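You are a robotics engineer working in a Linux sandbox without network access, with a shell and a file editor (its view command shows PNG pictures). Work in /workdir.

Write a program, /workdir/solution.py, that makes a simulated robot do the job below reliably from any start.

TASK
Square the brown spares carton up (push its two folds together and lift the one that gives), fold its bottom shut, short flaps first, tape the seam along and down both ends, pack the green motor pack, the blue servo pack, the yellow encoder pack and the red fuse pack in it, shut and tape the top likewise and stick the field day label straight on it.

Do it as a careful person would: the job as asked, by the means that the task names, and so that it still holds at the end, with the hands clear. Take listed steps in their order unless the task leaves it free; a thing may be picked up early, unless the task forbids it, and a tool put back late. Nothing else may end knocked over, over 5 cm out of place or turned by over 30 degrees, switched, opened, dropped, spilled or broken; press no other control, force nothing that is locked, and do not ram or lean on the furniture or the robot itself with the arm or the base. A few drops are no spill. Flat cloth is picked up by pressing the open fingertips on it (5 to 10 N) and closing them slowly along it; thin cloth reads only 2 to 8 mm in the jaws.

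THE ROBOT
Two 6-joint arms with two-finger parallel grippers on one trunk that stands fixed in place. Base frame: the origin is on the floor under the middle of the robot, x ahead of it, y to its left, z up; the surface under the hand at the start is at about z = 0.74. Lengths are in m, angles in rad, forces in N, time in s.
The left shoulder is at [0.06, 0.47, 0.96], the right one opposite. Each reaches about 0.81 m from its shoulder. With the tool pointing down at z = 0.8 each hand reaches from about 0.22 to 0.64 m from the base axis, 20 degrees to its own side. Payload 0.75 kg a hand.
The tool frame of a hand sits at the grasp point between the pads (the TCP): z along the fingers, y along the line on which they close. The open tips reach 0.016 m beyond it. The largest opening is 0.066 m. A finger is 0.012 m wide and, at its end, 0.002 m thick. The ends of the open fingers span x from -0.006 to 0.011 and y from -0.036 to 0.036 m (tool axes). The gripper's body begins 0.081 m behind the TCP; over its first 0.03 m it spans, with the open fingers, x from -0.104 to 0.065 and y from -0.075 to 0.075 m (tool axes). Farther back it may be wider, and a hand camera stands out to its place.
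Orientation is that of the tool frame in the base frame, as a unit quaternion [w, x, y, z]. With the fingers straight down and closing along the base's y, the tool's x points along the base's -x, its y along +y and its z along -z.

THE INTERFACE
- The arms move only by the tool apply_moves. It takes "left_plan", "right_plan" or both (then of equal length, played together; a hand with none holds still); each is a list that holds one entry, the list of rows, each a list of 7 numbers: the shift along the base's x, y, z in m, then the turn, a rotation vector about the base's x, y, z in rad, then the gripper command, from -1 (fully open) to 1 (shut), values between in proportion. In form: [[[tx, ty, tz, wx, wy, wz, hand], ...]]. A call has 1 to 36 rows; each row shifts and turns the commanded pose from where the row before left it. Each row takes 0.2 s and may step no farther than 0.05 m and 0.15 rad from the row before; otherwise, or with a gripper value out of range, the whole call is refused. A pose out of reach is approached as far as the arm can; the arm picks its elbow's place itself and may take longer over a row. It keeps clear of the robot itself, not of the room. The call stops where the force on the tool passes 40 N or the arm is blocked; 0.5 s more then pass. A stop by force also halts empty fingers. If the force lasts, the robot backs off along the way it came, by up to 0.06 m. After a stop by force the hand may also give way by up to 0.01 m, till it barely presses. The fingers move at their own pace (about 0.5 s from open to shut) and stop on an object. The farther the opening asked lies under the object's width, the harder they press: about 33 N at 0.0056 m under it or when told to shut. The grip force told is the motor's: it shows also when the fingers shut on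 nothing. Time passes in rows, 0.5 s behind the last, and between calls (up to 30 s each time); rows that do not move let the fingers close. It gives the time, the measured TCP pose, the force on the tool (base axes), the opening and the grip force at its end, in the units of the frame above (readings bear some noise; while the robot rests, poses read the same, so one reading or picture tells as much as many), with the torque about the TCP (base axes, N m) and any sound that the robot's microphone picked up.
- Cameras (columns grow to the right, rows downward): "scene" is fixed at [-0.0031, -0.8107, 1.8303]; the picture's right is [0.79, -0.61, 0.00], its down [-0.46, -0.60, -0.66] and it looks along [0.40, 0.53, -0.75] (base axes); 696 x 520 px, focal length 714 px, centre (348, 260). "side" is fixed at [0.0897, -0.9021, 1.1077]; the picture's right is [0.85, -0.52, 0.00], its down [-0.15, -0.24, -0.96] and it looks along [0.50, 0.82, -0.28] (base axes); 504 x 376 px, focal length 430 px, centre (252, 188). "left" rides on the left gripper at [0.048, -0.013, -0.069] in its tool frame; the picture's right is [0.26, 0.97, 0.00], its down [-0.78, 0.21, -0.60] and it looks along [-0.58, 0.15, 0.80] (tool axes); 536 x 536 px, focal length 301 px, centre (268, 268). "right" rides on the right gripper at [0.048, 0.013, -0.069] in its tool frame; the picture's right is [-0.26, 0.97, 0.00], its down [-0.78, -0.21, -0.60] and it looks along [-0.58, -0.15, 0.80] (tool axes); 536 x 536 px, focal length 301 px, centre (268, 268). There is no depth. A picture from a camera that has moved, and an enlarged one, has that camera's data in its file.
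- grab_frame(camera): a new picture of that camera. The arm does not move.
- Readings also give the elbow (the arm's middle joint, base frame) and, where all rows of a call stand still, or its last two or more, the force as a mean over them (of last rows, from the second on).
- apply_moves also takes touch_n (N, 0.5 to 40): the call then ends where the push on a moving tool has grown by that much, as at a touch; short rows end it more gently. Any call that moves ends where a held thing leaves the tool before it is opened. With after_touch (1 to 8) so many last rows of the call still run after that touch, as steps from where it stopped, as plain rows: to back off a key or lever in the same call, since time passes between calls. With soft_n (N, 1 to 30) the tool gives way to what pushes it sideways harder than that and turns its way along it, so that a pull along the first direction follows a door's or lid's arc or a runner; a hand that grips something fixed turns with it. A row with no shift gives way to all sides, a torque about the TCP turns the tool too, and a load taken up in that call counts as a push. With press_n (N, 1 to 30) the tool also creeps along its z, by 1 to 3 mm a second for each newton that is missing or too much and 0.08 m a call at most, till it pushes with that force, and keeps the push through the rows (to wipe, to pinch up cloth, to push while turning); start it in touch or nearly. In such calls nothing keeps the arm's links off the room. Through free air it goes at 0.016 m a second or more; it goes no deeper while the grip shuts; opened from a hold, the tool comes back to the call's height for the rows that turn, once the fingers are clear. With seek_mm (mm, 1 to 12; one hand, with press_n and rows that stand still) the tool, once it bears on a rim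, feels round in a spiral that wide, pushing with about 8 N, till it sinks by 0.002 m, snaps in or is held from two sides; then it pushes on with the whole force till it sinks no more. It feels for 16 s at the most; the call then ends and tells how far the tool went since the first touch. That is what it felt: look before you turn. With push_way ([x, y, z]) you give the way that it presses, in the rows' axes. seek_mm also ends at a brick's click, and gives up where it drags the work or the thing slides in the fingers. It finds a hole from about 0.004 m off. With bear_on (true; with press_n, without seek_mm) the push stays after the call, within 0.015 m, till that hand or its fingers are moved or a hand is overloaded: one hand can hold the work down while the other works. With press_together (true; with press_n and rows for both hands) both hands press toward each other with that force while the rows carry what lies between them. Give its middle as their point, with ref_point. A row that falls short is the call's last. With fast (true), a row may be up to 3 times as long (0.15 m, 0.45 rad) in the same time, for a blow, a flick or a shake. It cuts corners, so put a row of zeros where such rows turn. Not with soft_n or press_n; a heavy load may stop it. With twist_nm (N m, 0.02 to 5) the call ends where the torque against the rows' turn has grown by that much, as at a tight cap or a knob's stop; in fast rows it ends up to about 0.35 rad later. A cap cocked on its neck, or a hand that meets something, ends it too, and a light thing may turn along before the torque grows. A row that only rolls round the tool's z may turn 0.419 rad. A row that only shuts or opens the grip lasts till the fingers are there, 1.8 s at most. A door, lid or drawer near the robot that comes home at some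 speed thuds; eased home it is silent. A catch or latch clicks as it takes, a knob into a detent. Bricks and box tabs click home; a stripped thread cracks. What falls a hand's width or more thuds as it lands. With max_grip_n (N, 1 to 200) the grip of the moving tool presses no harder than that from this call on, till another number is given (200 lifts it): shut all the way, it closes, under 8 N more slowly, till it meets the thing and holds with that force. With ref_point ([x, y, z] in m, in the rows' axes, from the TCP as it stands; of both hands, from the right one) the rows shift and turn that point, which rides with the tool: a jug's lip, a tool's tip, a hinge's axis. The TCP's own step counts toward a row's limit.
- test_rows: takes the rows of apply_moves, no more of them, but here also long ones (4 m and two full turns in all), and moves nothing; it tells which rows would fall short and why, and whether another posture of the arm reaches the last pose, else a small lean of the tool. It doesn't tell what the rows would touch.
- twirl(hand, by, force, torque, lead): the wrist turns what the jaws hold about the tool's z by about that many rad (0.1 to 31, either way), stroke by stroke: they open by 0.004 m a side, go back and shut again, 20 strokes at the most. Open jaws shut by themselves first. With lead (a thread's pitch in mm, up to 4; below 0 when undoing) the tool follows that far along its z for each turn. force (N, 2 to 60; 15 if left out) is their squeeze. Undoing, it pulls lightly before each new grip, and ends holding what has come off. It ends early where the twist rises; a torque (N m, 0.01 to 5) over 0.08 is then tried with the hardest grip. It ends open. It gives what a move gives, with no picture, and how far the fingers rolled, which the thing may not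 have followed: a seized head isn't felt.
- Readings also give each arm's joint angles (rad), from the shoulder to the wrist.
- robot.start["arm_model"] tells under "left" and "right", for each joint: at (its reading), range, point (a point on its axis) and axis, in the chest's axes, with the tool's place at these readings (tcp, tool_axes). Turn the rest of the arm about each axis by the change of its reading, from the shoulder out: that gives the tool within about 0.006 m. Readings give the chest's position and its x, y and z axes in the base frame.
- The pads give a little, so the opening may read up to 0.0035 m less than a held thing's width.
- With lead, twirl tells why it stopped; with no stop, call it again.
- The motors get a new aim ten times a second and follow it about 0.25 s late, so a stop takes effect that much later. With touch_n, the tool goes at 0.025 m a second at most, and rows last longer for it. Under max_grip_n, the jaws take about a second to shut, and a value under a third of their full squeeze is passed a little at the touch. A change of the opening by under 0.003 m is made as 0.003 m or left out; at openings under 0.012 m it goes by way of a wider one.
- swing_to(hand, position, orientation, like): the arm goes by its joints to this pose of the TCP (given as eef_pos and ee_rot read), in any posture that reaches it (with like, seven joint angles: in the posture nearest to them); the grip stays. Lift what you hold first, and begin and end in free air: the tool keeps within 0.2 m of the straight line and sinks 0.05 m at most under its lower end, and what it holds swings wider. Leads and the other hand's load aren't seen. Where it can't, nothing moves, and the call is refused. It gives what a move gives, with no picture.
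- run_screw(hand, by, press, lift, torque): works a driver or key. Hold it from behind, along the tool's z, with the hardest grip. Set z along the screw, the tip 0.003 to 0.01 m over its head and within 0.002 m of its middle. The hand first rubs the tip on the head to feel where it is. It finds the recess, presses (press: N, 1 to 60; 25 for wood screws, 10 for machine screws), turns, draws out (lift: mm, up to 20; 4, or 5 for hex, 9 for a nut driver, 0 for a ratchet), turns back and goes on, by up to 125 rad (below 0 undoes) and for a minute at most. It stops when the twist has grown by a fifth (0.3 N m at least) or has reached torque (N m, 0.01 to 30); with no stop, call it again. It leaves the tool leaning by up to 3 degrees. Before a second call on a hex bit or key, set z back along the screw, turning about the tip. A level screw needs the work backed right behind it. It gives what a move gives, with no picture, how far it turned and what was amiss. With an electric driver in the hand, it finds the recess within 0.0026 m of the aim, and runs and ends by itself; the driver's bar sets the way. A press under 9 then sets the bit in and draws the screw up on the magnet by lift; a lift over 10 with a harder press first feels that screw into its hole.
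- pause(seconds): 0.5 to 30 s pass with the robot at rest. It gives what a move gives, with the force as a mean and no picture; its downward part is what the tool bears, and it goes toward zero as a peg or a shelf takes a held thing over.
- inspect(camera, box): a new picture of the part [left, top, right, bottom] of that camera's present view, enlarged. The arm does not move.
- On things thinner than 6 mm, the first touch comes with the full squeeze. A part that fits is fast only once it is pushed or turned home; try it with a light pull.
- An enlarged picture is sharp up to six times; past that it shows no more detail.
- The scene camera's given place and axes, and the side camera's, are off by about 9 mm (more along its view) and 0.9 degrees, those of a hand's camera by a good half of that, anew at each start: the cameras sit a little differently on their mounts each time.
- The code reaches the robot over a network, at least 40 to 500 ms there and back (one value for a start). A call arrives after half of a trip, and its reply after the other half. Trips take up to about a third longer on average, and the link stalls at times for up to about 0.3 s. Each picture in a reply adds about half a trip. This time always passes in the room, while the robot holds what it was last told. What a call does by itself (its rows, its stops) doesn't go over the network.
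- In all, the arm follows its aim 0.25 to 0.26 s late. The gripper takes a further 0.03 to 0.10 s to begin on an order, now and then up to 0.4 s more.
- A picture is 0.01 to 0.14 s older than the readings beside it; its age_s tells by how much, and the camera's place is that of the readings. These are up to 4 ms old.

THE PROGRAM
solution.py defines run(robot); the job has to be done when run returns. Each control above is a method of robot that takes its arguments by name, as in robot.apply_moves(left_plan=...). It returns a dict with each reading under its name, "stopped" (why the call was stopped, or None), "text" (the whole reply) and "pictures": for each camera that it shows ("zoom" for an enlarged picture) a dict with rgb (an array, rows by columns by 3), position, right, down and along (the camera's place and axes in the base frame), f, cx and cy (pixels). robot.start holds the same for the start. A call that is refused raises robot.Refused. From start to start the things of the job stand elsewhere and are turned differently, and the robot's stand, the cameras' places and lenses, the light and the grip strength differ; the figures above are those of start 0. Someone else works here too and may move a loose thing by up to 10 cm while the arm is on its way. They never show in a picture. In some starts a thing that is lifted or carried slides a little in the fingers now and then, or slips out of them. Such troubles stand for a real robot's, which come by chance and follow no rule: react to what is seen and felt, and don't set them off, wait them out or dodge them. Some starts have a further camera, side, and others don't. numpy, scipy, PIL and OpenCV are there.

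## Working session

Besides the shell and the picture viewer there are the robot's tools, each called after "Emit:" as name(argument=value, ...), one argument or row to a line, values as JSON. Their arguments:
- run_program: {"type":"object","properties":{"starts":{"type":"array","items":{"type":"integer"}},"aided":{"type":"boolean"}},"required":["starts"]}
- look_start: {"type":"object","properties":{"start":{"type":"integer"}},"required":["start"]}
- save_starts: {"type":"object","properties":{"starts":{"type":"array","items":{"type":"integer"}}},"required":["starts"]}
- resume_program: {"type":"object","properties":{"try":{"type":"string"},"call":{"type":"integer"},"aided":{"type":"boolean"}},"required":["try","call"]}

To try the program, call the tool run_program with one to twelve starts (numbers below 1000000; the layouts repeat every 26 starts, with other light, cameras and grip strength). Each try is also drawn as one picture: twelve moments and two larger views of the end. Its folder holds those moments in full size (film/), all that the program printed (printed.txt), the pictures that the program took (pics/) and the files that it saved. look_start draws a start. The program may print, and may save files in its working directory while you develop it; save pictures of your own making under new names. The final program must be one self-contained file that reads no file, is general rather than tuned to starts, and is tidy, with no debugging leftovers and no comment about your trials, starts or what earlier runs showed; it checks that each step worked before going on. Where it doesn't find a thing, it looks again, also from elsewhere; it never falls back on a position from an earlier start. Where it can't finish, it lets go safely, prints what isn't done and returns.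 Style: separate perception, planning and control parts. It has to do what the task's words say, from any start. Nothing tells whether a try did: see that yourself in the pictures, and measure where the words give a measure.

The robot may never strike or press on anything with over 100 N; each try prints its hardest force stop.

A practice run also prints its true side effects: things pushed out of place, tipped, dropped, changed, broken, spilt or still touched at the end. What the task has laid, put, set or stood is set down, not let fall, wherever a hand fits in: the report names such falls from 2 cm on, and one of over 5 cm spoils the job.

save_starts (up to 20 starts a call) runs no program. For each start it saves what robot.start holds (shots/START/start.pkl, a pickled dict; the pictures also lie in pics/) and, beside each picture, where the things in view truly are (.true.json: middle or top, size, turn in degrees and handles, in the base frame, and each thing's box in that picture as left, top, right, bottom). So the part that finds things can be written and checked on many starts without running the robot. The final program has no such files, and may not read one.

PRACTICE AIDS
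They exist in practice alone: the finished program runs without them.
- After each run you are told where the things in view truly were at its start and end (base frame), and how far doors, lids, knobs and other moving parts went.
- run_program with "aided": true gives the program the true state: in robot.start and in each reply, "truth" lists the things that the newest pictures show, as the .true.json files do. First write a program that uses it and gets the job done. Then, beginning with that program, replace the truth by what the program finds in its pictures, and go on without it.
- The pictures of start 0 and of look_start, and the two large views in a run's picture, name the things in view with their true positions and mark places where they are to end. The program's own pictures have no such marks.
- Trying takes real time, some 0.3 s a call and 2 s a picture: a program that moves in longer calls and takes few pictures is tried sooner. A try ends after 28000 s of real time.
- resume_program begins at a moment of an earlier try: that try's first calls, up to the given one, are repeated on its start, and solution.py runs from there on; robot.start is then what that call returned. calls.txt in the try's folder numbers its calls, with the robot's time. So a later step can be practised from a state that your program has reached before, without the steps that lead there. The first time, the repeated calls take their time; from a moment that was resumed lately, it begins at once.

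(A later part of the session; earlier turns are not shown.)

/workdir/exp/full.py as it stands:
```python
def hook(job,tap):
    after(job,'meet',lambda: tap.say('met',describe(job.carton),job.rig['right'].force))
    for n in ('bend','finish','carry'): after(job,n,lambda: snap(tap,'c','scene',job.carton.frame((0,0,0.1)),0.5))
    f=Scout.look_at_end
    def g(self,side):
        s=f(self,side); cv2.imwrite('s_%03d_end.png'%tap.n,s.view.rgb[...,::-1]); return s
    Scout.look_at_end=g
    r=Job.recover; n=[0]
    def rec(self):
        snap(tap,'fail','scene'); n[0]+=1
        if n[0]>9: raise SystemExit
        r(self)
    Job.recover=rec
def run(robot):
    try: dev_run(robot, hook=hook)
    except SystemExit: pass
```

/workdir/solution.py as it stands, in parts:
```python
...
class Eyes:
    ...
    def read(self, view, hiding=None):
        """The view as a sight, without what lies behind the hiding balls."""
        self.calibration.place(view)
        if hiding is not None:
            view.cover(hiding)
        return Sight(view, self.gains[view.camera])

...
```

```bash
cd /workdir && ls && grep "^#" runs/112_start64/log.txt | cut -c1-230 | head -90
```

```text
__pycache__
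ba1.py
ba2.py
ba3.py
ba4.py
cal
cds.py
dry.py
dry.sh
dry2.py
ed.py
exp
fit2.py
fit3.py
fit4.py
fitk.py
ft.py
ft2.py
ft3.py
ft4.py
k2.py
k3.py
k4.py
k5.py
kin.py
lay.py
lg.sh
lib.py
mk.sh
mo.py
mont.py
pics
runs
shots
sm.sh
solution.py
src
src_085
src_091
src_095
src_098
src_103
src_109
src_111
src_112
src_exp
src_old
st.py
start0
sub.py
summ.py
t1.py
t10.py
t11.py
t12.py
t13.py
t14.py
t15.py
t16.py
t17.py
t18.py
t19.py
t2.py
t20.py
t21.py
t22.py
t23.py
t24.py
t25.py
t26.py
t27.py
t28.py
t29.py
t3.py
t30.py
t31.py
t32.py
t33.py
t34.py
t4.py
t40.py
t41.py
t42.py
t43.py
t44.py
t45.py
t46.py
t47.py
t48.py
t49.py
t5.py
t50.py
t51.py
t52.py
t53.py
t54.py
t55.py
t56.py
t6.py
t60.py
t61.py
t62.py
t63.py
t64.py
t65.py
t7.py
t70.py
t71.py
t72.py
t73.py
t74.py
t75.py
t76.py
t77.py
t8.py
t9.py
t_ik.py
v
# STEP 0 finding the things 0
# levels ((0.74,), None)
# find_pack green block(0.366 0.067 -13.0) h0.040 1.7s 
# levels ((0.74,), None)
# find_pack blue block(0.498 0.071 157.1) h0.034 1.5s 
# levels ((0.74,), None)
# find_pack yellow block(0.365 0.148 176.4) h0.038 1.5s 
# levels ((0.74,), None)
# find_pack red block(0.619 -0.063 175.3) h0.024 2.6s 
# find_flat_carton  sleeve(0.408 -0.108 -96.3) 2 3.1s TRUE in [0.361, -0.102, 0.818] y-96.0 tNone bb=0 bt=0 bw=178 fb=0 ft=0 lb=0 lw=2
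# find_gun  (0.597 -0.497 0.2) up1 z[-0.  1.  0.] 1.6s 
# find_feeder  (0.588 0.185 12.1) 5.8s 
# STEP 1 making room 48
# levels ((0.74,), array([0.498, 0.071, 0.757]))
# find_pack blue block(0.498 0.072 156.5) h0.034 0.2s 
# levels ((0.74,), array([0.44 , 0.34 , 0.757]))
# find_pack blue block(0.445 0.337 -19.0) h0.034 0.2s 
# levels ((0.74,), array([0.365, 0.148, 0.759]))
# find_pack yellow block(0.365 0.149 176.0) h0.038 0.2s 
# TROUBLE the jaws missed the yellow pack
# levels ((0.74,), array([0.365, 0.149, 0.759]))
# find_pack yellow block(0.459 0.130 -6.1) h0.038 0.3s 
# levels ((0.74,), array([0.459, 0.13 , 0.759]))
# find_pack yellow block(0.459 0.131 174.5) h0.038 0.2s 
# levels ((0.74,), array([0.34 , 0.26 , 0.759]))
# find_pack yellow block(0.346 0.257 -82.0) h0.038 0.2s 
# levels ((0.74,), array([0.366, 0.067, 0.76 ]))
# find_pack green block(0.366 0.066 -13.0) h0.040 0.2s 
# levels ((0.74,), array([0.36, 0.44, 0.76]))
# find_pack green block(0.362 0.439 -5.1) h0.040 0.2s 
# levels ((0.74,), array([ 0.619, -0.063,  0.752]))
# find_pack red block(0.618 -0.062 -3.1) h0.024 0.2s 
# levels ((0.74,), array([0.36 , 0.14 , 0.752]))
# find_pack red block(0.357 0.143 64.6) h0.024 0.2s 
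# STEP 2 squaring the carton up 130
# find_sleeve  sleeve(0.407 -0.108 -96.9) 2 0.2s TRUE in [0.361, -0.102, 0.818] y-96.0 tNone bb=0 bt=0 bw=178 fb=0 ft=0 lb=0 lt=0 lw=2
# find_sleeve  sleeve(0.407 -0.101 -98.0) 91 0.1s TRUE in [0.361, -0.095, 0.818] y-97.0 tNone bb=0 bt=0 bw=88 lb=0 lt=0 lw=91 rb=0 rt=0 rw=91
# STEP 3 standing it bottom up 167
# find_carton  carton(0.403 -0.137 36.6) inv [0. 0. 0. 0.] 0.1s TRUE in [0.397, -0.132, 0.911] y-54.0 tNone bb=0 bw=93 fb=0 ft=0 lb=0 lt=0 lw=86 rb=0 rw=86
# find_sleeve  sleeve(0.432 -0.127 -64.2) 88 0.1s TRUE in [0.397, -0.132, 0.911] y-54.0 tNone bb=0 bw=93 fb=0 ft=0 lb=0 lt=0 lw=86 rb=0 rw=86
# STEP 4 folding its bottom shut 192
# find_carton  carton(0.404 -0.138 36.6) inv [0. 0. 0. 0.] 0.1s TRUE in [0.397, -0.132, 0.911] y-54.0 tNone bb=0 bw=93 fb=0 ft=0 lb=0 lt=0 lw=86 rb=0 rw=86
# find_carton  carton(0.395 -0.141 36.0) inv [  0.   0. -20. -12.] 0.3s TRUE in [0.391, -0.136, 0.911] y-54.0 tNone bb=-18 bt=0 bw=92 fb=-11 lb=0 lt=0 lw=87 rb=0 rw=87
# find_carton  carton(0.315 -0.124 42.6) inv [ 32.   2. -20. -12.] 0.3s TRUE in [0.31, -0.116, 0.911] y-47.0 tNone bb=-18 bt=1 bw=98 fb=-11 lb=34 lt=1 lw=81 rb=0 rw=81
# TROUBLE a short flap doesn't stay down
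# find_carton  carton(0.315 -0.125 42.9) inv [ 32.   2. -20. -12.] 0.1s TRUE in [0.31, -0.116, 0.911] y-47.0 tNone bb=-18 bw=98 fb=-11 ft=0 lb=34 lt=1 lw=81 rb=0 rw=81
# find_carton  carton(0.316 -0.125 43.2) inv [ 32.   2. -20. -12.] 0.1s TRUE in [0.31, -0.116, 0.911] y-47.0 tNone bb=-18 bw=98 fb=-11 ft=0 lb=34 lt=1 lw=81 rb=0 rw=81
# TROUBLE the hands haven't got the carton between them
# find_carton  carton(0.327 -0.085 71.8) inv [ 32.   2. -20. -12.] 0.1s TRUE in [0.317, -0.08, 0.911] y-17.0 tNone bb=-18 bt=1 bw=113 fb=-11 lb=27 lt=1 lw=66 rb=0 rw=66
# find_carton  carton(0.327 -0.088 72.5) inv [ 32.   2. -20. -12.] 0.1s TRUE in [0.317, -0.08, 0.911] y-17.0 tNone bb=-18 bw=113 fb=-11 ft=0 lb=27 lt=1 lw=66 rb=0 rw=66
# find_carton  carton(0.324 -0.085 75.0) inv [ 32.   2. -20. -12.] 0.1s TRUE in [0.317, -0.08, 0.911] y-17.0 tNone bb=-18 bw=113 fb=-11 ft=0 lb=27 lt=1 lw=66 rb=0 rw=66
# TROUBLE the hands haven't got the carton between them
# find_carton  carton(0.324 -0.070 102.5) inv [ 32.   2. -20. -12.] 0.1s TRUE in [0.293, -0.073, 0.911] y12.0 tNone bb=-18 bt=1 bw=112 fb=-11 ft=0 lb=27 lw=67 rb=1 rw=67
# find_carton  carton(0.324 -0.070 97.9) inv [ 32.   2. -20. -12.] 0.1s TRUE in [0.293, -0.073, 0.911] y12.0 tNone bb=-18 bt=1 bw=112 fb=-11 ft=0 lb=27 lw=67 rb=1 rw=67
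# find_carton  carton(0.306 -0.089 85.4) inv [ 32.   2. -22. -10.] 0.3s TRUE in [0.302, -0.088, 0.911] y-4.0 tNone bb=-18 bt=0 bw=91 fb=-11 ft=0 lb=34 lw=88 rb=1 rw=88
# find_carton  carton(0.306 -0.089 85.4) inv [ 32.   2. -22. -10.] 0.1s TRUE in [0.302, -0.088, 0.911] y-4.0 tNone bb=-18 bt=0 bw=91 fb=-11 lb=34 lt=1 lw=88 rb=1 rw=88
# find_carton  carton(0.305 -0.089 86.0) inv [ 32.   2. -22. -10.] 0.1s TRUE in [0.302, -0.088, 0.911] y-4.0 tNone bb=-18 bt=0 bw=91 fb=-11 lb=34 lt=1 lw=88 rb=1 rw=88
# find_carton  carton(0.300 -0.090 91.7) inv [ 32.   2. -16. -10.] 0.3s TRUE in [0.293, -0.089, 0.911] y2.0 tNone bb=-18 bt=0 bw=94 fb=-11 ft=0 lb=35 lw=85 rb=1 rw=85
# find_carton  carton(0.300 -0.090 91.7) inv [ 32.   2. -16. -10.] 0.1s TRUE in [0.293, -0.089, 0.911] y2.0 tNone bb=-18 bt=0 bw=94 fb=-11 ft=0 lb=35 lw=85 rb=1 rw=85
# find_carton  carton(0.300 -0.090 91.1) inv [ 32.   2. -16. -10.] 0.1s TRUE in [0.293, -0.089, 0.911] y2.0 tNone bb=-18 bt=0 bw=94 fb=-11 ft=0 lb=35 lw=85 rb=1 rw=85
# find_carton  carton(0.294 -0.092 93.4) inv [ 32.   2. -18. -14.] 0.3s TRUE in [0.286, -0.093, 0.911] y5.0 tNone bb=-18 bt=0 bw=94 fb=-11 ft=0 lb=35 lw=85 rb=1 rw=85
# find_carton  carton(0.294 -0.093 94.6) inv [ 32.   2. -18. -14.] 0.1s TRUE in [0.286, -0.093, 0.911] y5.0 tNone bb=-18 bt=0 bw=94 fb=-11 ft=0 lb=35 lw=85 rb=1 rw=85
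# find_carton  carton(0.294 -0.093 95.2) inv [ 32.   2. -18. -14.] 0.1s TRUE in [0.286, -0.093, 0.911] y5.0 tNone bb=-18 bt=0 bw=94 fb=-11 ft=0 lb=35 lw=85 rb=1 rw=85
# find_carton  carton(0.293 -0.097 92.6) inv [ 32.   2. -18. -12.] 0.3s TRUE in [0.283, -0.096, 0.911] y3.0 tNone bb=-18 bt=0 bw=94 fb=-11 ft=0 lb=35 lw=86 rb=1 rw=86
```

```bash
cd /workdir && cat src/[a-x]_*.py > /tmp/final.py && wc /tmp/final.py && python3 -m pyflakes /tmp/final.py 2>&1 | head -20; grep -n -i "truth\|debug\|open(\|pickle\|TODO\|start [0-9]\|layout\|trial" /tmp/final.py | head -20; grep -n "print(" /tmp/final.py; sed -n 1,60p /tmp/final.py
```

```text
  3070  17959 150896 /tmp/final.py
python3.13: No module named pyflakes
771:                for trial in (best + step, best - step):
772:                    if (value := score(trial)) > top:
773:                        best, top = trial, value
923:    trials = [carton.bent([flap], angle) for angle in angles]
924:    flaps = [trial.blocks()[1 + flap] for trial in trials]
932:    cover = np.array([covered(sights, trial.pieces(), lambda s: s.evidence("brown")) for trial in trials[::4]])
1391:LAYOUT = {"green": (0.029, 0.005), "blue": (0.031, 0.014), "yellow": (0.033, 0.01), "red": (0.036, 0.014)}
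1403:    half, size, (across, play) = min(levels, key=levels.get), sizes[name], LAYOUT[name]
2535:                print("Trouble in %s: %s." % (words, trouble))
2546:                print("Trouble in drawing clear: %s." % trouble)
3068:            print("Not done: " + ", ".join(words for words, _ in steps[k:]) + ".")
3070:    print("The job is done.")
import collections
import contextlib
import copy
import functools
import heapq
import itertools
import math

import cv2
import numpy as np
from scipy.spatial import cKDTree
from scipy.spatial.transform import Rotation


class Trouble(Exception):
    """A step could not be done or did not pass its check."""


# ======================================================================
# Geometry
# ======================================================================

X, Y, Z = np.eye(3)
SIDES = ("left", "right")
SIGN = {"left": 1, "right": -1}
OTHER = {"left": "right", "right": "left"}
rad = math.radians


def vec(*values):
    return np.array(values, float)


def norm(v):
    return math.hypot(*v)


def unit(v):
    return np.asarray(v, float) / norm(v)


def cross(a, b):
    return vec(a[1] * b[2] - a[2] * b[1], a[2] * b[0] - a[0] * b[2], a[0] * b[1] - a[1] * b[0])


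def from_rotvec(w):
    return cv2.Rodrigues(np.array(w, float))[0]


def to_rotvec(R):
    return cv2.Rodrigues(R)[0].ravel()


def turn(axis, angle):
    return from_rotvec(unit(axis) * angle)


def wrap(angle, period=2 * math.pi):
    return (angle + period / 2) % period - period / 2
```

```bash
cd /workdir && cat src/j_job.py
```

```text
# ======================================================================
# Control: the job
# ======================================================================


class Job:
    """The steps of the job. Each one checks its result, and can be begun again after trouble."""

    def __init__(self, robot):
        self.troubles = (Trouble, robot.Refused)
        self.rig = Rig(robot)
        self.planner = Planner({side: self.rig[side].model for side in SIDES}, None)
        self.hands = Hands(self.rig, self.planner)
        self.eyes = Eyes(robot, self.rig)
        self.scout = Scout(self.eyes, self.hands)
        self.work = None  # the frame in which the carton is best worked on
        self.in_hand = None  # the name of what a hand holds, with its grasp
        self.gun_place = None  # the frame in which the tape gun was found
        self.peeled = None  # the way in which a hand holds the label
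        self.mistaped = 0  # how often a strip of tape has come out wrong; the next one is run a little differently
        self.lying = None  # the frame in which the flat carton lay to be squared up
        self.overstrained = 0  # how often the robot has stopped the push on the folds; the next one is gentler
        self.tries = 0  # how often the present step has been begun before

    @property
    def things(self):
        return self.planner.world.things

    @property
    def carton(self):
        return self.things["carton"]

    def steps(self):
        return [("finding the things", self.scout.survey),
                ("making room", self.make_room),
                ("squaring the carton up", self.square),
                ("standing it bottom up", self.stand),
                ("folding its bottom shut", self.fold),
                ("taping its bottom", self.tape),
                ("turning it over", self.turn_over),
                ("opening its top wide", self.spread),
                *[("packing the " + TITLES[name], functools.partial(self.pack, name)) for name in PACKS],
                ("folding its top shut", self.fold),
                ("taping its top", self.tape),
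                ("sticking the label on", self.label),
                ("clearing the hands", self.finish)]

    def attempt(self, words, step):
        for self.tries in range(7):
            try:
                step()
                return True
            except self.troubles as trouble:
                print("Trouble in %s: %s." % (words, trouble))
                self.recover()
        return False

    def recover(self):
        """Draw the hands clear, and set down what they hold."""
        actions = [functools.partial(action, side) for action in (self.hands.withdraw, self.hands.take_over) for side in SIDES]
        for action in actions + [self.unload] * 3:
            try:
                action()
            except self.troubles as trouble:
                print("Trouble in drawing clear: %s." % trouble)

    def unload(self):
        """Put back what a hand has taken, unless the jaws have lost it."""
        if self.in_hand:
            name, grasp = self.in_hand
            if self.rig[grasp.side].gap < (0.01 if name == "gun" else grasp.block.size[1] - 0.0045):
                self.scout.fallen[name] = vec(*self.rig[grasp.side].pose.p[:2], TABLE)
                self.let_go(grasp.side)
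            elif name == "gun":
                self.return_gun()
            else:
                self.put(name, grasp, grasp.block)

    def let_go(self, side):
        self.hands.hold(side)
        self.in_hand = self.planner.world.lifted = None

    def approach(self, name, plan):
        """Bring the hands to the start of the move that plan() gives for a thing, seeing that it still lies there."""
        for _ in range(4):
            move, before = plan(), self.things[name]
            self.hands.begin(move)
            if self.scout.stays(name, list(move.paths)):
                if self.things[name] is not before:
                    move = plan()
                    self.hands.begin(move)
                return move
        raise Trouble("the %s doesn't stay put" % TITLES[name])

    def reach(self, paths, speed=0.15):
        """Go along paths in free air, and make sure to be at their ends."""
        self.rig.go(paths, speed)
        self.rig.settle(list(paths))
        self.expect(paths, 0.01, "a hand is held up on its way")

    def expect(self, sides, tolerance, complaint):
        if any(self.rig[side].pose.gap(self.rig[side].aim)[0] > tolerance for side in sides):
            raise Trouble(complaint)

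    def finish(self):
        for side in SIDES:
            self.hands.rest(side)

    # ---- the packs

    def take(self, name, side, stowing=False):
        grasp = self.approach(name, lambda: self.planner.grasp(name, side, self.things[name], stowing))
        self.reach(part(grasp, 1, 2))
        self.rig.go(part(grasp, 2), 0.06)
        self.rig.settle([side], (0.004,))
        self.expect([side], 0.008, "the hand doesn't get down to the " + TITLES[name])
        self.rig.set_jaws(side, min(grasp.block.size[:2]) - 0.008)
        misses = np.abs(self.rig[side].gap - 0.001 - grasp.block.size[:2])
        if misses.min() > 0.006:
            self.rig.set_jaws(side, grasp.gap)
            raise Trouble("the jaws missed the " + TITLES[name])
        if misses[0] < misses[1] - 0.003:
            grasp = grasp._replace(block=Block(grasp.block.pose, grasp.block.size[[1, 0, 2]]))
        beyond = grasp.block.pose.inv()(self.rig[side].pose.p) - grasp.grip.p
        grasp = grasp._replace(grip=grasp.grip.shifted(X * beyond))
        self.hands.hold(side, Block(Pose(), grasp.block.size), grasp.grip)
        self.in_hand = name, grasp
        self.planner.world.lifted = name
        self.rig.go({side: grasp.paths[side][1::-1]}, 0.1)
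        return grasp

    def lower(self, grasp, path):
        """Set a held pack down along a path, and leave it. It touches down early if it has slid in the jaws."""
        side = grasp.side
        self.hands.travel(side, path)
        self.reach({side: path[1]}, 0.1)
        self.rig.go({side: path[2].pushing(-Z)}, 0.04)
        self.expect([side], 0.024, "the pack doesn't get down to its place")
        self.rig.go({side: path[2].shifted(Z * max(self.rig[side].pose.p[2] - path[2].p[2] - 0.004, 0))})
        self.rig.set_jaws(side, grasp.block.size[1] + 0.009)
        self.let_go(side)
        self.rig.go({side: path[1::-1]}, 0.1)

    def put(self, name, grasp, block):
        self.lower(grasp, descent(block.pose * grasp.grip))
        self.things[name] = block
        self.scout.locate(name, sights=self.scout.sights([grasp.side]))

    def set_aside(self, name, traffic):
        grasp = self.take(name, "left")
        self.put(name, grasp, self.planner.parking(name, grasp, traffic))

    def hand_over(self, name, side):
        for _ in range(3):
            if other := self.planner.blocking(name, side):
                self.set_aside(other, np.array([(*MIDDLE, 0.15)]))
        grasp = self.take(name, side)
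        self.put(name, grasp, self.planner.handing_over(name, grasp))

    def park(self, traffic):
        """Move the packs that are in the way."""
        planner = self.planner
        for _ in range(12):
            names = [name for name in PACKS if planner.in_the_way(name, traffic, self.work)]
            if not names:
                return
            name, side = planner.first_to_move(names)
            if side == "right":
                self.hand_over(name, side)
            else:
                self.set_aside(name, traffic)
        raise Trouble("the packs can't be got out of the way")

    def stow(self, name, shift):
        """Put a pack in its place in the carton, aiming so far off along the seam; returns the sizes of all in there."""
        def plan():
            release = stowed(self.carton, name, sizes)[0].shifted(shift * self.carton.frame.R[:, 1])
            return Move({"right": descent(release * grasp.grip, 0.16)}, 0)

        planner = self.planner
        if not planner.can(planner.grasp, name, "right", self.things[name], True):
            self.hand_over(name, "left")
        grasp = self.take(name, "right", True)
        sizes = {other: block.size for other, block in {**planner.world.packed, name: grasp.block}.items()}
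        self.lower(grasp, self.approach("carton", plan).paths["right"])
        self.things[name] = Block(stowed(self.carton, name, sizes)[1].pose, sizes[name])
        return sizes

    def pack(self, name):
        """Stow a pack, and try again if it doesn't lie where the short flaps pass it with room to spare."""
        shift = 0.0
        for _ in range(3):
            sizes = self.stow(name, shift)
            block = self.things[name] = self.scout.look_inside(name) or self.scout.locate(name)
            lying = Block(self.carton.frame.inv() * block.pose, block.size)
            astray = stowed(self.carton, name, sizes)[1].distance(block.corners()).max()
            if astray < 0.008 * min(self.tries, 3):
                del self.things[name]
                self.planner.world.packed[name] = lying
                return
            shift -= 0.6 * float(np.clip(lying.pose.p[1], -0.01, 0.01))
        raise Trouble("the %s doesn't lie in its place" % TITLES[name])

    # ---- the carton

    def make_room(self, staying=0.3):
        """Clear the packs away, and drag the flat carton to where both hands can square it up."""
        planner = self.planner
        self.work = self.work or planner.work_place()
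        for _ in range(8):
            way = planner.way(self.carton, planner.squaring_place(self.carton, staying))
            self.park(planner.traffic(way, self.work))
            if len(way) == 1:
                self.lying = self.carton.frame
                return
            move = self.approach("carton", lambda: planner.drag(self.carton, way[1]))
            self.rig.go(part(move, 1, 2))
            self.rig.go(part(move, 2, -2), 0.05, 0.25)
            self.rig.go(part(move, -2))
            self.things["carton"] = way[1]
            self.scout.locate("carton")
            staying += 0.25 * (len(way) == 2)
        raise Trouble("the flat carton doesn't get to its place")

    def square(self):
        least = rad(86 if self.tries < 4 else 77)
        if self.scout.locate("carton").angle < rad(20):
            self.make_room(0.8)
        elif rad(60) < self.carton.angle < least and self.carton.frame.gap(self.lying)[1] > rad(8):
            self.slide_back()
        if self.carton.angle < least:
            self.raise_walls((-0.0007, 0.0008, -0.002)[(self.tries - self.overstrained) % 3])
            if self.scout.locate("carton").angle < least:
                raise Trouble("the carton doesn't stay square")

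    def slide_back(self):
        """Slide the raised carton toward where it lay, as far as the hands can."""
        for k in (1, 0.6, 0.3):
            frame = self.carton.frame.toward(self.lying, k)
            if self.planner.can(self.planner.sliding, self.carton, frame):
                self.slide(frame)
                return

    def raise_walls(self, above):
        """Push the two folds together so that the right one rises, and bend the walls on past square till they stay."""
        def push(forces, speed):
            """Push with these forces at these angles; returns how far apart the fingertips then are."""
            forces = {rise: min(force, max(21 - 2.5 * self.overstrained, 13)) for rise, force in forces.items()}
            try:
                rig.go({"left": [at_fold(left, "left", STOP_AT_FOLD, 0.002, inward=0.6 * force) for force in forces.values()],
                        "right": [at_rising_fold(right, rise, force, above=above) for rise, force in forces.items()]}, speed)
            except Trouble:
                self.overstrained += 1
                raise
            return norm(rig["left"].pose(TIP) - arm.pose(TIP))

        def rising(low, high):
            return {rise: force for rise, force in FOLD_PUSH.items() if low < rise <= high}

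        rig, arm = self.rig, self.rig["right"]
        self.approach("carton", lambda: Move(squaring(self.carton.frame), 0))
        frame, angle = self.carton.frame, math.degrees(self.carton.angle if self.carton.angle > rad(20) else FLAT)
        rig.go({side: at_fold(frame, side, x, 0.015) for side, x in BESIDE_FOLDS.items()})
        rig.go({side: at_fold(frame, side, x, 0, down=2) for side, x in BESIDE_FOLDS.items()}, 0.03)
        left, right = (frame.shifted(Z * (rig[side].pose(TIP)[2] - TABLE)) for side in SIDES)
        rig.go({"left": at_fold(left, "left", BESIDE_FOLDS["left"], 0.004)})
        self.reach({"left": at_fold(left, "left", STOP_AT_FOLD, 0.002),
                    "right": at_rising_fold(right, angle, outside=0.015, above=above)}, 0.05)
        if angle < 20:
            rig.go({"right": at_rising_fold(right, angle, 2, outside=-0.008, above=above)}, 0.03)
            right = right * Pose(X * ((arm.pose.p - arm.aim.p) @ frame.R[:, 0] - 0.008))
        span = push({angle: 3}, 0.04)
        if angle < 20 and span - push(rising(0, 30), 0.025) < 0.01:
            push({2: 6, angle: 0}, 0.04)
            raise Trouble("the fold doesn't give")
        push(rising(max(angle, 30), 90) or {90: 3}, 0.045)
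        self.things["carton"] = Sleeve(frame, rad(88))
        self.press_top_fold(right)
        rig.go({"left": leaving_fold(left)})
        rig.go({"right": [at_rising_fold(right, rise, 2, 8) for rise in OVERBEND]}, 0.06)
        rig.pause(8)
        rig.go({"right": [at_rising_fold(right, rise, above=0.004) for rise in OVERBEND[::-1]]}, 0.06)
        self.leave_top_fold(right)

    def press_top_fold(self, frame):
        """Bear down on the raised fold, so that the carton stays put while it is bent on."""
        arm = self.rig["right"]
        for rise in (90, 94, 98):
            self.rig.go({"right": at_rising_fold(frame, rise, 2, 8)})
            if arm.aim.p[2] - arm.pose.p[2] < 0.007:
                return
            self.rig.go({"right": at_rising_fold(frame, rise, 3, above=0.002)}, 0.03)
        raise Trouble("the fingers slide off the raised fold")

    def leave_top_fold(self, frame):
        """Lift the right fingers off. If they don't part, they are wedged in the fold, and the left ones strip it off."""
        rig = self.rig
        rig.go({"right": at_rising_fold(frame, 88, above=0.03)}, 0.06)
        rig.set_jaws("right", 0.016)
        stripping = self.planner.stripping(frame) if rig["right"].gap < 0.006 else []
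        if stripping:
            rig.go({"left": stripping}, 0.08)
        rig.go({"right": at_rising_fold(frame, 88, above=0.08)}, 0.06)
        if stripping:
            rig.go({"left": stripping[::-1]}, 0.08)

    def carry(self, goal, plan, rivals=()):
        """Take the carton between both hands, and set it down as the goal, by the move that the plan gives for it."""
        def gripped():
            return abs(norm(rig["left"].pose(TIP) - rig["right"].pose(TIP)) - 2 * END) < 0.015

        rig = self.rig
        move = self.approach("carton", lambda: plan(self.carton)[0])
        self.reach(part(move, 1, 2))
        for first, last in ((2, 4), (4, 5)):
            rig.go(part(move, first, last), 0.05)
            if not gripped():
                rig.go({side: path[3:0:-1] for side, path in move.paths.items()}, 0.05)
                raise Trouble("the hands haven't got the carton between them")
        rig.go(part(move, 5, -3), 0.06, 0.4)
        rig.go(part(move, -3, -2), 0.04)
        self.things["carton"] = goal
        rig.go(part(move, -2), 0.1)
        self.scout.locate("carton", rivals=rivals)

    def slide(self, frame):
        self.carry(self.carton.moved(frame), lambda carton: self.planner.sliding(carton, frame))

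    def arrange(self, plan, slack=1.0):
        """Slide the carton back to its work place if it has strayed, or if a plan for it fails where it stands.

        A carton that isn't quite square turns a little between the hands, which the next slide makes up for.
        """
        planner, goal = self.planner, self.work
        for times in (slack, slack + 0.5, slack + 1):
            distance, angle = self.carton.frame.gap(self.work)
            if distance < 0.015 * times and angle < rad(5 * times) and planner.can(plan, self.carton):
                return
            if planner.can(planner.sliding, self.carton, goal):
                self.slide(goal)
                goal = goal.turned(turn(Z, np.clip(wrap(self.work.yaw - self.carton.frame.yaw), -0.06, 0.06)))

    def stand(self):
        def plan(sleeve):
            return self.planner.rolling(sleeve, self.work.shifted(Z * (FLAP + TALL / 2)), [90])

        if self.tries and isinstance(self.carton, Sleeve):
            self.square()
        if isinstance(self.carton, Sleeve):
            if not self.planner.can(plan, self.carton):
                self.slide_back()
            self.carry(Carton(self.work, True, [0] * 4), plan, [Sleeve(self.work * Pose(R=turn(Z, rad(-90))), rad(90))])
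        if isinstance(self.carton, Sleeve):
            raise Trouble("the carton doesn't stand")

    def turn_over(self):
        def roll_to(frame):
            upright = Carton(frame, False, [0] * 4)
            plan = functools.partial(self.planner.turning_over, upright=upright)
            if self.carton.inverted:
                self.arrange(plan)
            self.carry(upright, plan, [TippedCarton(frame, way) for way in (1, -1)])
            self.scout.tell_top_from_bottom()

        if self.tries:
            frame = self.carton.frame
            self.scout.locate("carton", rivals=[Carton(frame, False, [0] * 4), TippedCarton(frame, 1), TippedCarton(frame, -1)])
            self.scout.tell_top_from_bottom()
        if isinstance(self.carton, TippedCarton):
            self.slide(self.planner.righting_place(self.carton))
            roll_to(self.carton.frame)
        elif self.carton.inverted:
            roll_to(self.work)
        if self.carton.inverted or isinstance(self.carton, TippedCarton):
            raise Trouble("the carton doesn't stand on its bottom")

    def bend(self, bending, seconds, flaps, rest):
        """Bend two flaps, and hold them for a while; returns their angles as they then rest."""
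        plan = functools.partial(self.planner.on_flaps, bending)
        self.arrange(plan, 1 if self.tries else 1.7)
        move = self.approach("carton", lambda: plan(self.carton))
        self.things["carton"] = self.carton.bent(flaps, rad(rest))
        self.reach(part(move, 1, 2))
        self.rig.push(part(move, 2, -3), 0.045)
        self.rig.pause(seconds)
        self.rig.go(part(move, -3), 0.08)
        return np.degrees(self.scout.locate("carton").flaps[flaps])

    def spread(self):
        rest = -STAY * spread_angle(self.carton)
        if self.scout.locate("carton").flaps[LONG_FLAPS].max() > rad(-30):
            if self.bend(spreading, 3, LONG_FLAPS, rest).max() > rest + 26:
                raise Trouble("a long flap doesn't stay out")

    def fold(self):
        """Fold the short flaps down, unless a long one lies over them already, and then the long ones."""
        flaps = np.degrees((self.scout.locate("carton") if self.tries else self.carton).flaps)
        if flaps[SHORT_FLAPS].min() < 60 or flaps[LONG_FLAPS].max() < 40:
            self.spread()
            if self.bend(folding_short, 10, SHORT_FLAPS, 90).min() < 60:
                raise Trouble("a short flap doesn't stay down")
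        if self.bend(folding_long, 8, LONG_FLAPS, 48).min() < 28:
            raise Trouble("a long flap doesn't stay down")

    # ---- the tape

    def set_gun_right(self):
        """See that the gun lies so that it can be taken; after a fall it may not."""
        rig, planner = self.rig, self.planner
        for _ in range(6):
            gun = self.scout.locate("gun")
            self.gun_place = self.gun_place or gun.frame
            if gun.up > 0 and planner.can(planner.gun_grasp, self.carton.moved(self.work)):
                return
            move = self.approach("gun", lambda: planner.gun_righting(self.gun_place))
            self.reach(part(move, 1, 3))
            rig.set_jaws("right", move.pinch)
            try:
                rig.go(part(move, 3, -2), 0.06, 0.3)
            finally:
                rig.set_jaws("right", move.gap)
            rig.go(part(move, -2), 0.08)
            self.things["gun"] = move.gun
        raise Trouble("the tape gun doesn't lie so that it can be taken")

    def take_gun(self):
        grasp = self.approach("gun", lambda: self.planner.gun_grasp(self.carton))
        self.reach(part(grasp, 1, 2))
        self.rig.go(part(grasp, 2), 0.05)
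        self.rig.set_jaws("right", 0)
        if abs(self.rig["right"].gap - self.things["gun"].handle.size[1]) > 0.0045:
            self.rig.set_jaws("right", grasp.gap)
            raise Trouble("the jaws missed the tape gun")
        self.hold_gun(grasp)
        self.rig.go(part(grasp, 1, 2), 0.08)
        self.hold_gun(grasp._replace(grip=sagged(grasp.grip, 0.5)))

    def hold_gun(self, grasp):
        self.hands.hold("right", Gun(Pose()), grasp.grip, GUN_WEIGHT, GUN_BALANCE)
        self.in_hand = "gun", grasp
        self.planner.world.lifted = "gun"

    def sight_gun(self):
        """See how the gun lies in the hand, which the left hand faces."""
        hand, grasp = self.rig["right"].pose, self.in_hand[1]
        gun = find_held_gun([self.eyes.read(self.eyes.view(camera)) for camera in ("left", "scene")],
                            Gun(hand * grasp.grip.inv()))
        if gun is None:
            raise Trouble("the tape gun is not to be seen in the hand")
        self.hold_gun(grasp._replace(grip=gun.frame.inv() * hand))

    def return_gun(self):
        move = self.planner.gun_return(self.gun_place, self.in_hand[1].grip)
        path = move.paths["right"]
        self.hands.travel("right", path[1:])
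        self.reach({"right": path[1]})
        self.rig.go({"right": path[2]}, 0.04)
        self.things["gun"] = Gun(move.frame)
        self.let_go("right")
        self.rig.go({"right": path[2].shifted(-Z * 0.002)})
        self.rig.set_jaws("right", move.gap)
        self.rig.go({"right": path[1::-1]}, 0.1)

    def roll(self, run, speed, spin=0.6, lower=0.0):
        path = taping(self.carton, self.in_hand[1].grip, [run])
        self.rig.go({"right": [pose.shifted(-Z * lower) for pose in path]}, speed, spin)

    def meet(self, run, lower=0.0):
        """Press the roller on an end of the carton, and take the carton to be where the roller comes to rest.

        Once the gun pries the jaws apart, it is not the carton that lets the hand go on.
        """
        arm, roller = self.rig["right"], self.in_hand[1].grip.inv()(GUN_ROLLER)
        seam, gap = self.carton.frame.R[:, 1], arm.gap
        for _ in range(3):
            self.roll(run, 0.03, lower=lower)
            if arm.gap > gap + 0.0009:
                break
            beyond = (arm.pose(roller) - arm.aim(roller)) @ seam
            self.things["carton"] = self.carton.moved(self.carton.frame.shifted(beyond * seam))
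            if abs(beyond) < 0.003:
                break

    def run_tape(self):
        """Hold the flaps shut with the left hand, and run the gun up one end, along the seam and down the other end."""
        def plan():
            return Move({"right": taping(self.carton, self.in_hand[1].grip), "left": holding_flaps(self.carton)}, MAX_GAP)

        rig = self.rig
        self.approach("carton", plan)
        self.sight_gun()
        self.hands.begin(plan())
        holding = holding_flaps(self.carton)
        rig.go({"left": holding[1]})
        rig.go({"left": holding[2]}, 0.05)
        self.things["carton"] = self.carton.bent(LONG_FLAPS, rad(70))
        seen, higher = self.carton.frame, (0, 0.012, 0.018)[min(self.mistaped, 2)]
        self.reach({"right": [pose.shifted(Z * higher) for pose in taping(self.carton, self.in_hand[1].grip, ["come"])]}, 0.06)
        self.meet("meet near end", -higher)
        self.roll("climb", 0.03)
        self.things["carton"] = self.carton.moved(seen * Pose(Y * min(seen.inv()(self.carton.frame.p)[1], 0.003)))
        aside = holding_aside(self.carton)
        rig.go({"left": rig["left"].aim.slack().shifted(Z * 0.03 + self.carton.frame.R[:, 1] * 0.01)}, 0.06)
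        rig.set_jaws("left", 0)
        rig.go({"left": aside}, 0.06)
        self.roll("run", 0.04)
        sunk = float(np.clip(rig["right"].aim.p[2] - rig["right"].pose.p[2] - 0.004, 0, 0.008))
        sunk += (0, -0.006, 0.005)[self.mistaped % 3]
        self.roll("round", 0.02, lower=sunk)
        rig.settle(["right"], (0.0015,))
        self.meet("meet far end", sunk)
        for run in ("cut", "cut deeper", "cut deepest"):
            self.roll(run, 0.02, 0.2, sunk)
            if "snap" in rig.heard:
                break
        self.roll("draw off", 0.02, 0.2, sunk)
        self.things["carton"] = self.carton.folded(90, 90, 90, 90)
        rig.go({"left": aside[0].shifted(Z * 0.05)}, 0.06)
        self.roll("leave", 0.12)

    def tape(self):
        if not self.in_hand:
            self.set_gun_right()
            self.arrange(self.planner.gun_grasp)
            self.take_gun()
        self.run_tape()
        self.return_gun()
        self.scout.locate("carton")
        if not all(tape_shown(self.scout.look_at_end(side), self.carton, side) for side in SIDES):
            self.things["carton"] = self.carton.bent(LONG_FLAPS, rad(90))
            self.mistaped += 1
            raise Trouble("the tape doesn't run all along the seam and down both ends")

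    # ---- the label

    def peel(self):
        """Pinch the label's free end, and draw it off the feeder."""
        planner = self.planner
        self.scout.locate("feeder")
        goal = planner.labelling_place()
        if goal is not self.carton:
            self.slide(goal.frame)
        self.scout.locate("feeder", [planner.labelling()[0].side])
        way = self.approach("feeder", lambda: planner.labelling()[0])
        self.reach(part(way, 1, 2))
        self.reach(part(way, 2, 3), 0.04)
        self.rig.set_jaws(way.side, 0)
        self.rig.go(part(way, 3), 0.03)
        self.hands.hold(way.side, Block(Pose(-Z * 0.025), LABEL + Z * 0.05), label_grip(20, way.flip, way.skew))
        self.peeled = way

    def stick(self, way):
        """Lay the label down, and press it on with the other hand as the first one lets go."""
        def plan():
            return Move({side: laying(label_place(self.carton, side), way.flip, way.skew)}, 0)

        rig, side, other = self.rig, way.side, OTHER[way.side]
        path = self.approach("carton", plan).paths[side]
        self.reach({side: path[1]}, 0.05)
        rig.go({side: path[2:4]}, 0.03)
        self.hands.hold(side)
        dabs = [dabbing(label_place(self.carton, side), x, way.tilt) for x in (0.031, 0.005, -0.033)]
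        self.hands.travel(other, [dabs[0][0].shifted(Z * 0.05)] + sum(dabs, []), 0.03, other_stays=True)
        rig.go({other: dabs[0] + dabs[1][:2]}, 0.04)
        rig.set_jaws(side, 0.008)
        self.peeled = None
        rig.go({side: path[4:]}, 0.03)
        rig.go({other: dabs[1][2:] + dabs[2] + [dabs[2][0].shifted(Z * 0.08)]}, 0.04)

    def label(self):
        if not self.peeled and (not self.tries or self.scout.look_at_label() is None):
            self.peel()
        if self.peeled:
            self.stick(self.peeled)
        askew = self.scout.look_at_label()
        if askew is None:
            raise Trouble("the label is not on the carton")
        if askew > rad(10):
            raise Trouble("the label is not straight")


def run(robot):
    job = Job(robot)
    steps = job.steps()
    for k, (words, step) in enumerate(steps):
        if not job.attempt(words, step):
            print("Not done: " + ", ".join(words for words, _ in steps[k:]) + ".")
            return
    print("The job is done.")
```

```bash
cd /workdir && cp /tmp/final.py solution.py && cp /tmp/final.py final_113.py && python3 -c "import ast;ast.parse(open('solution.py').read())"
```

```text
(no output)
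```

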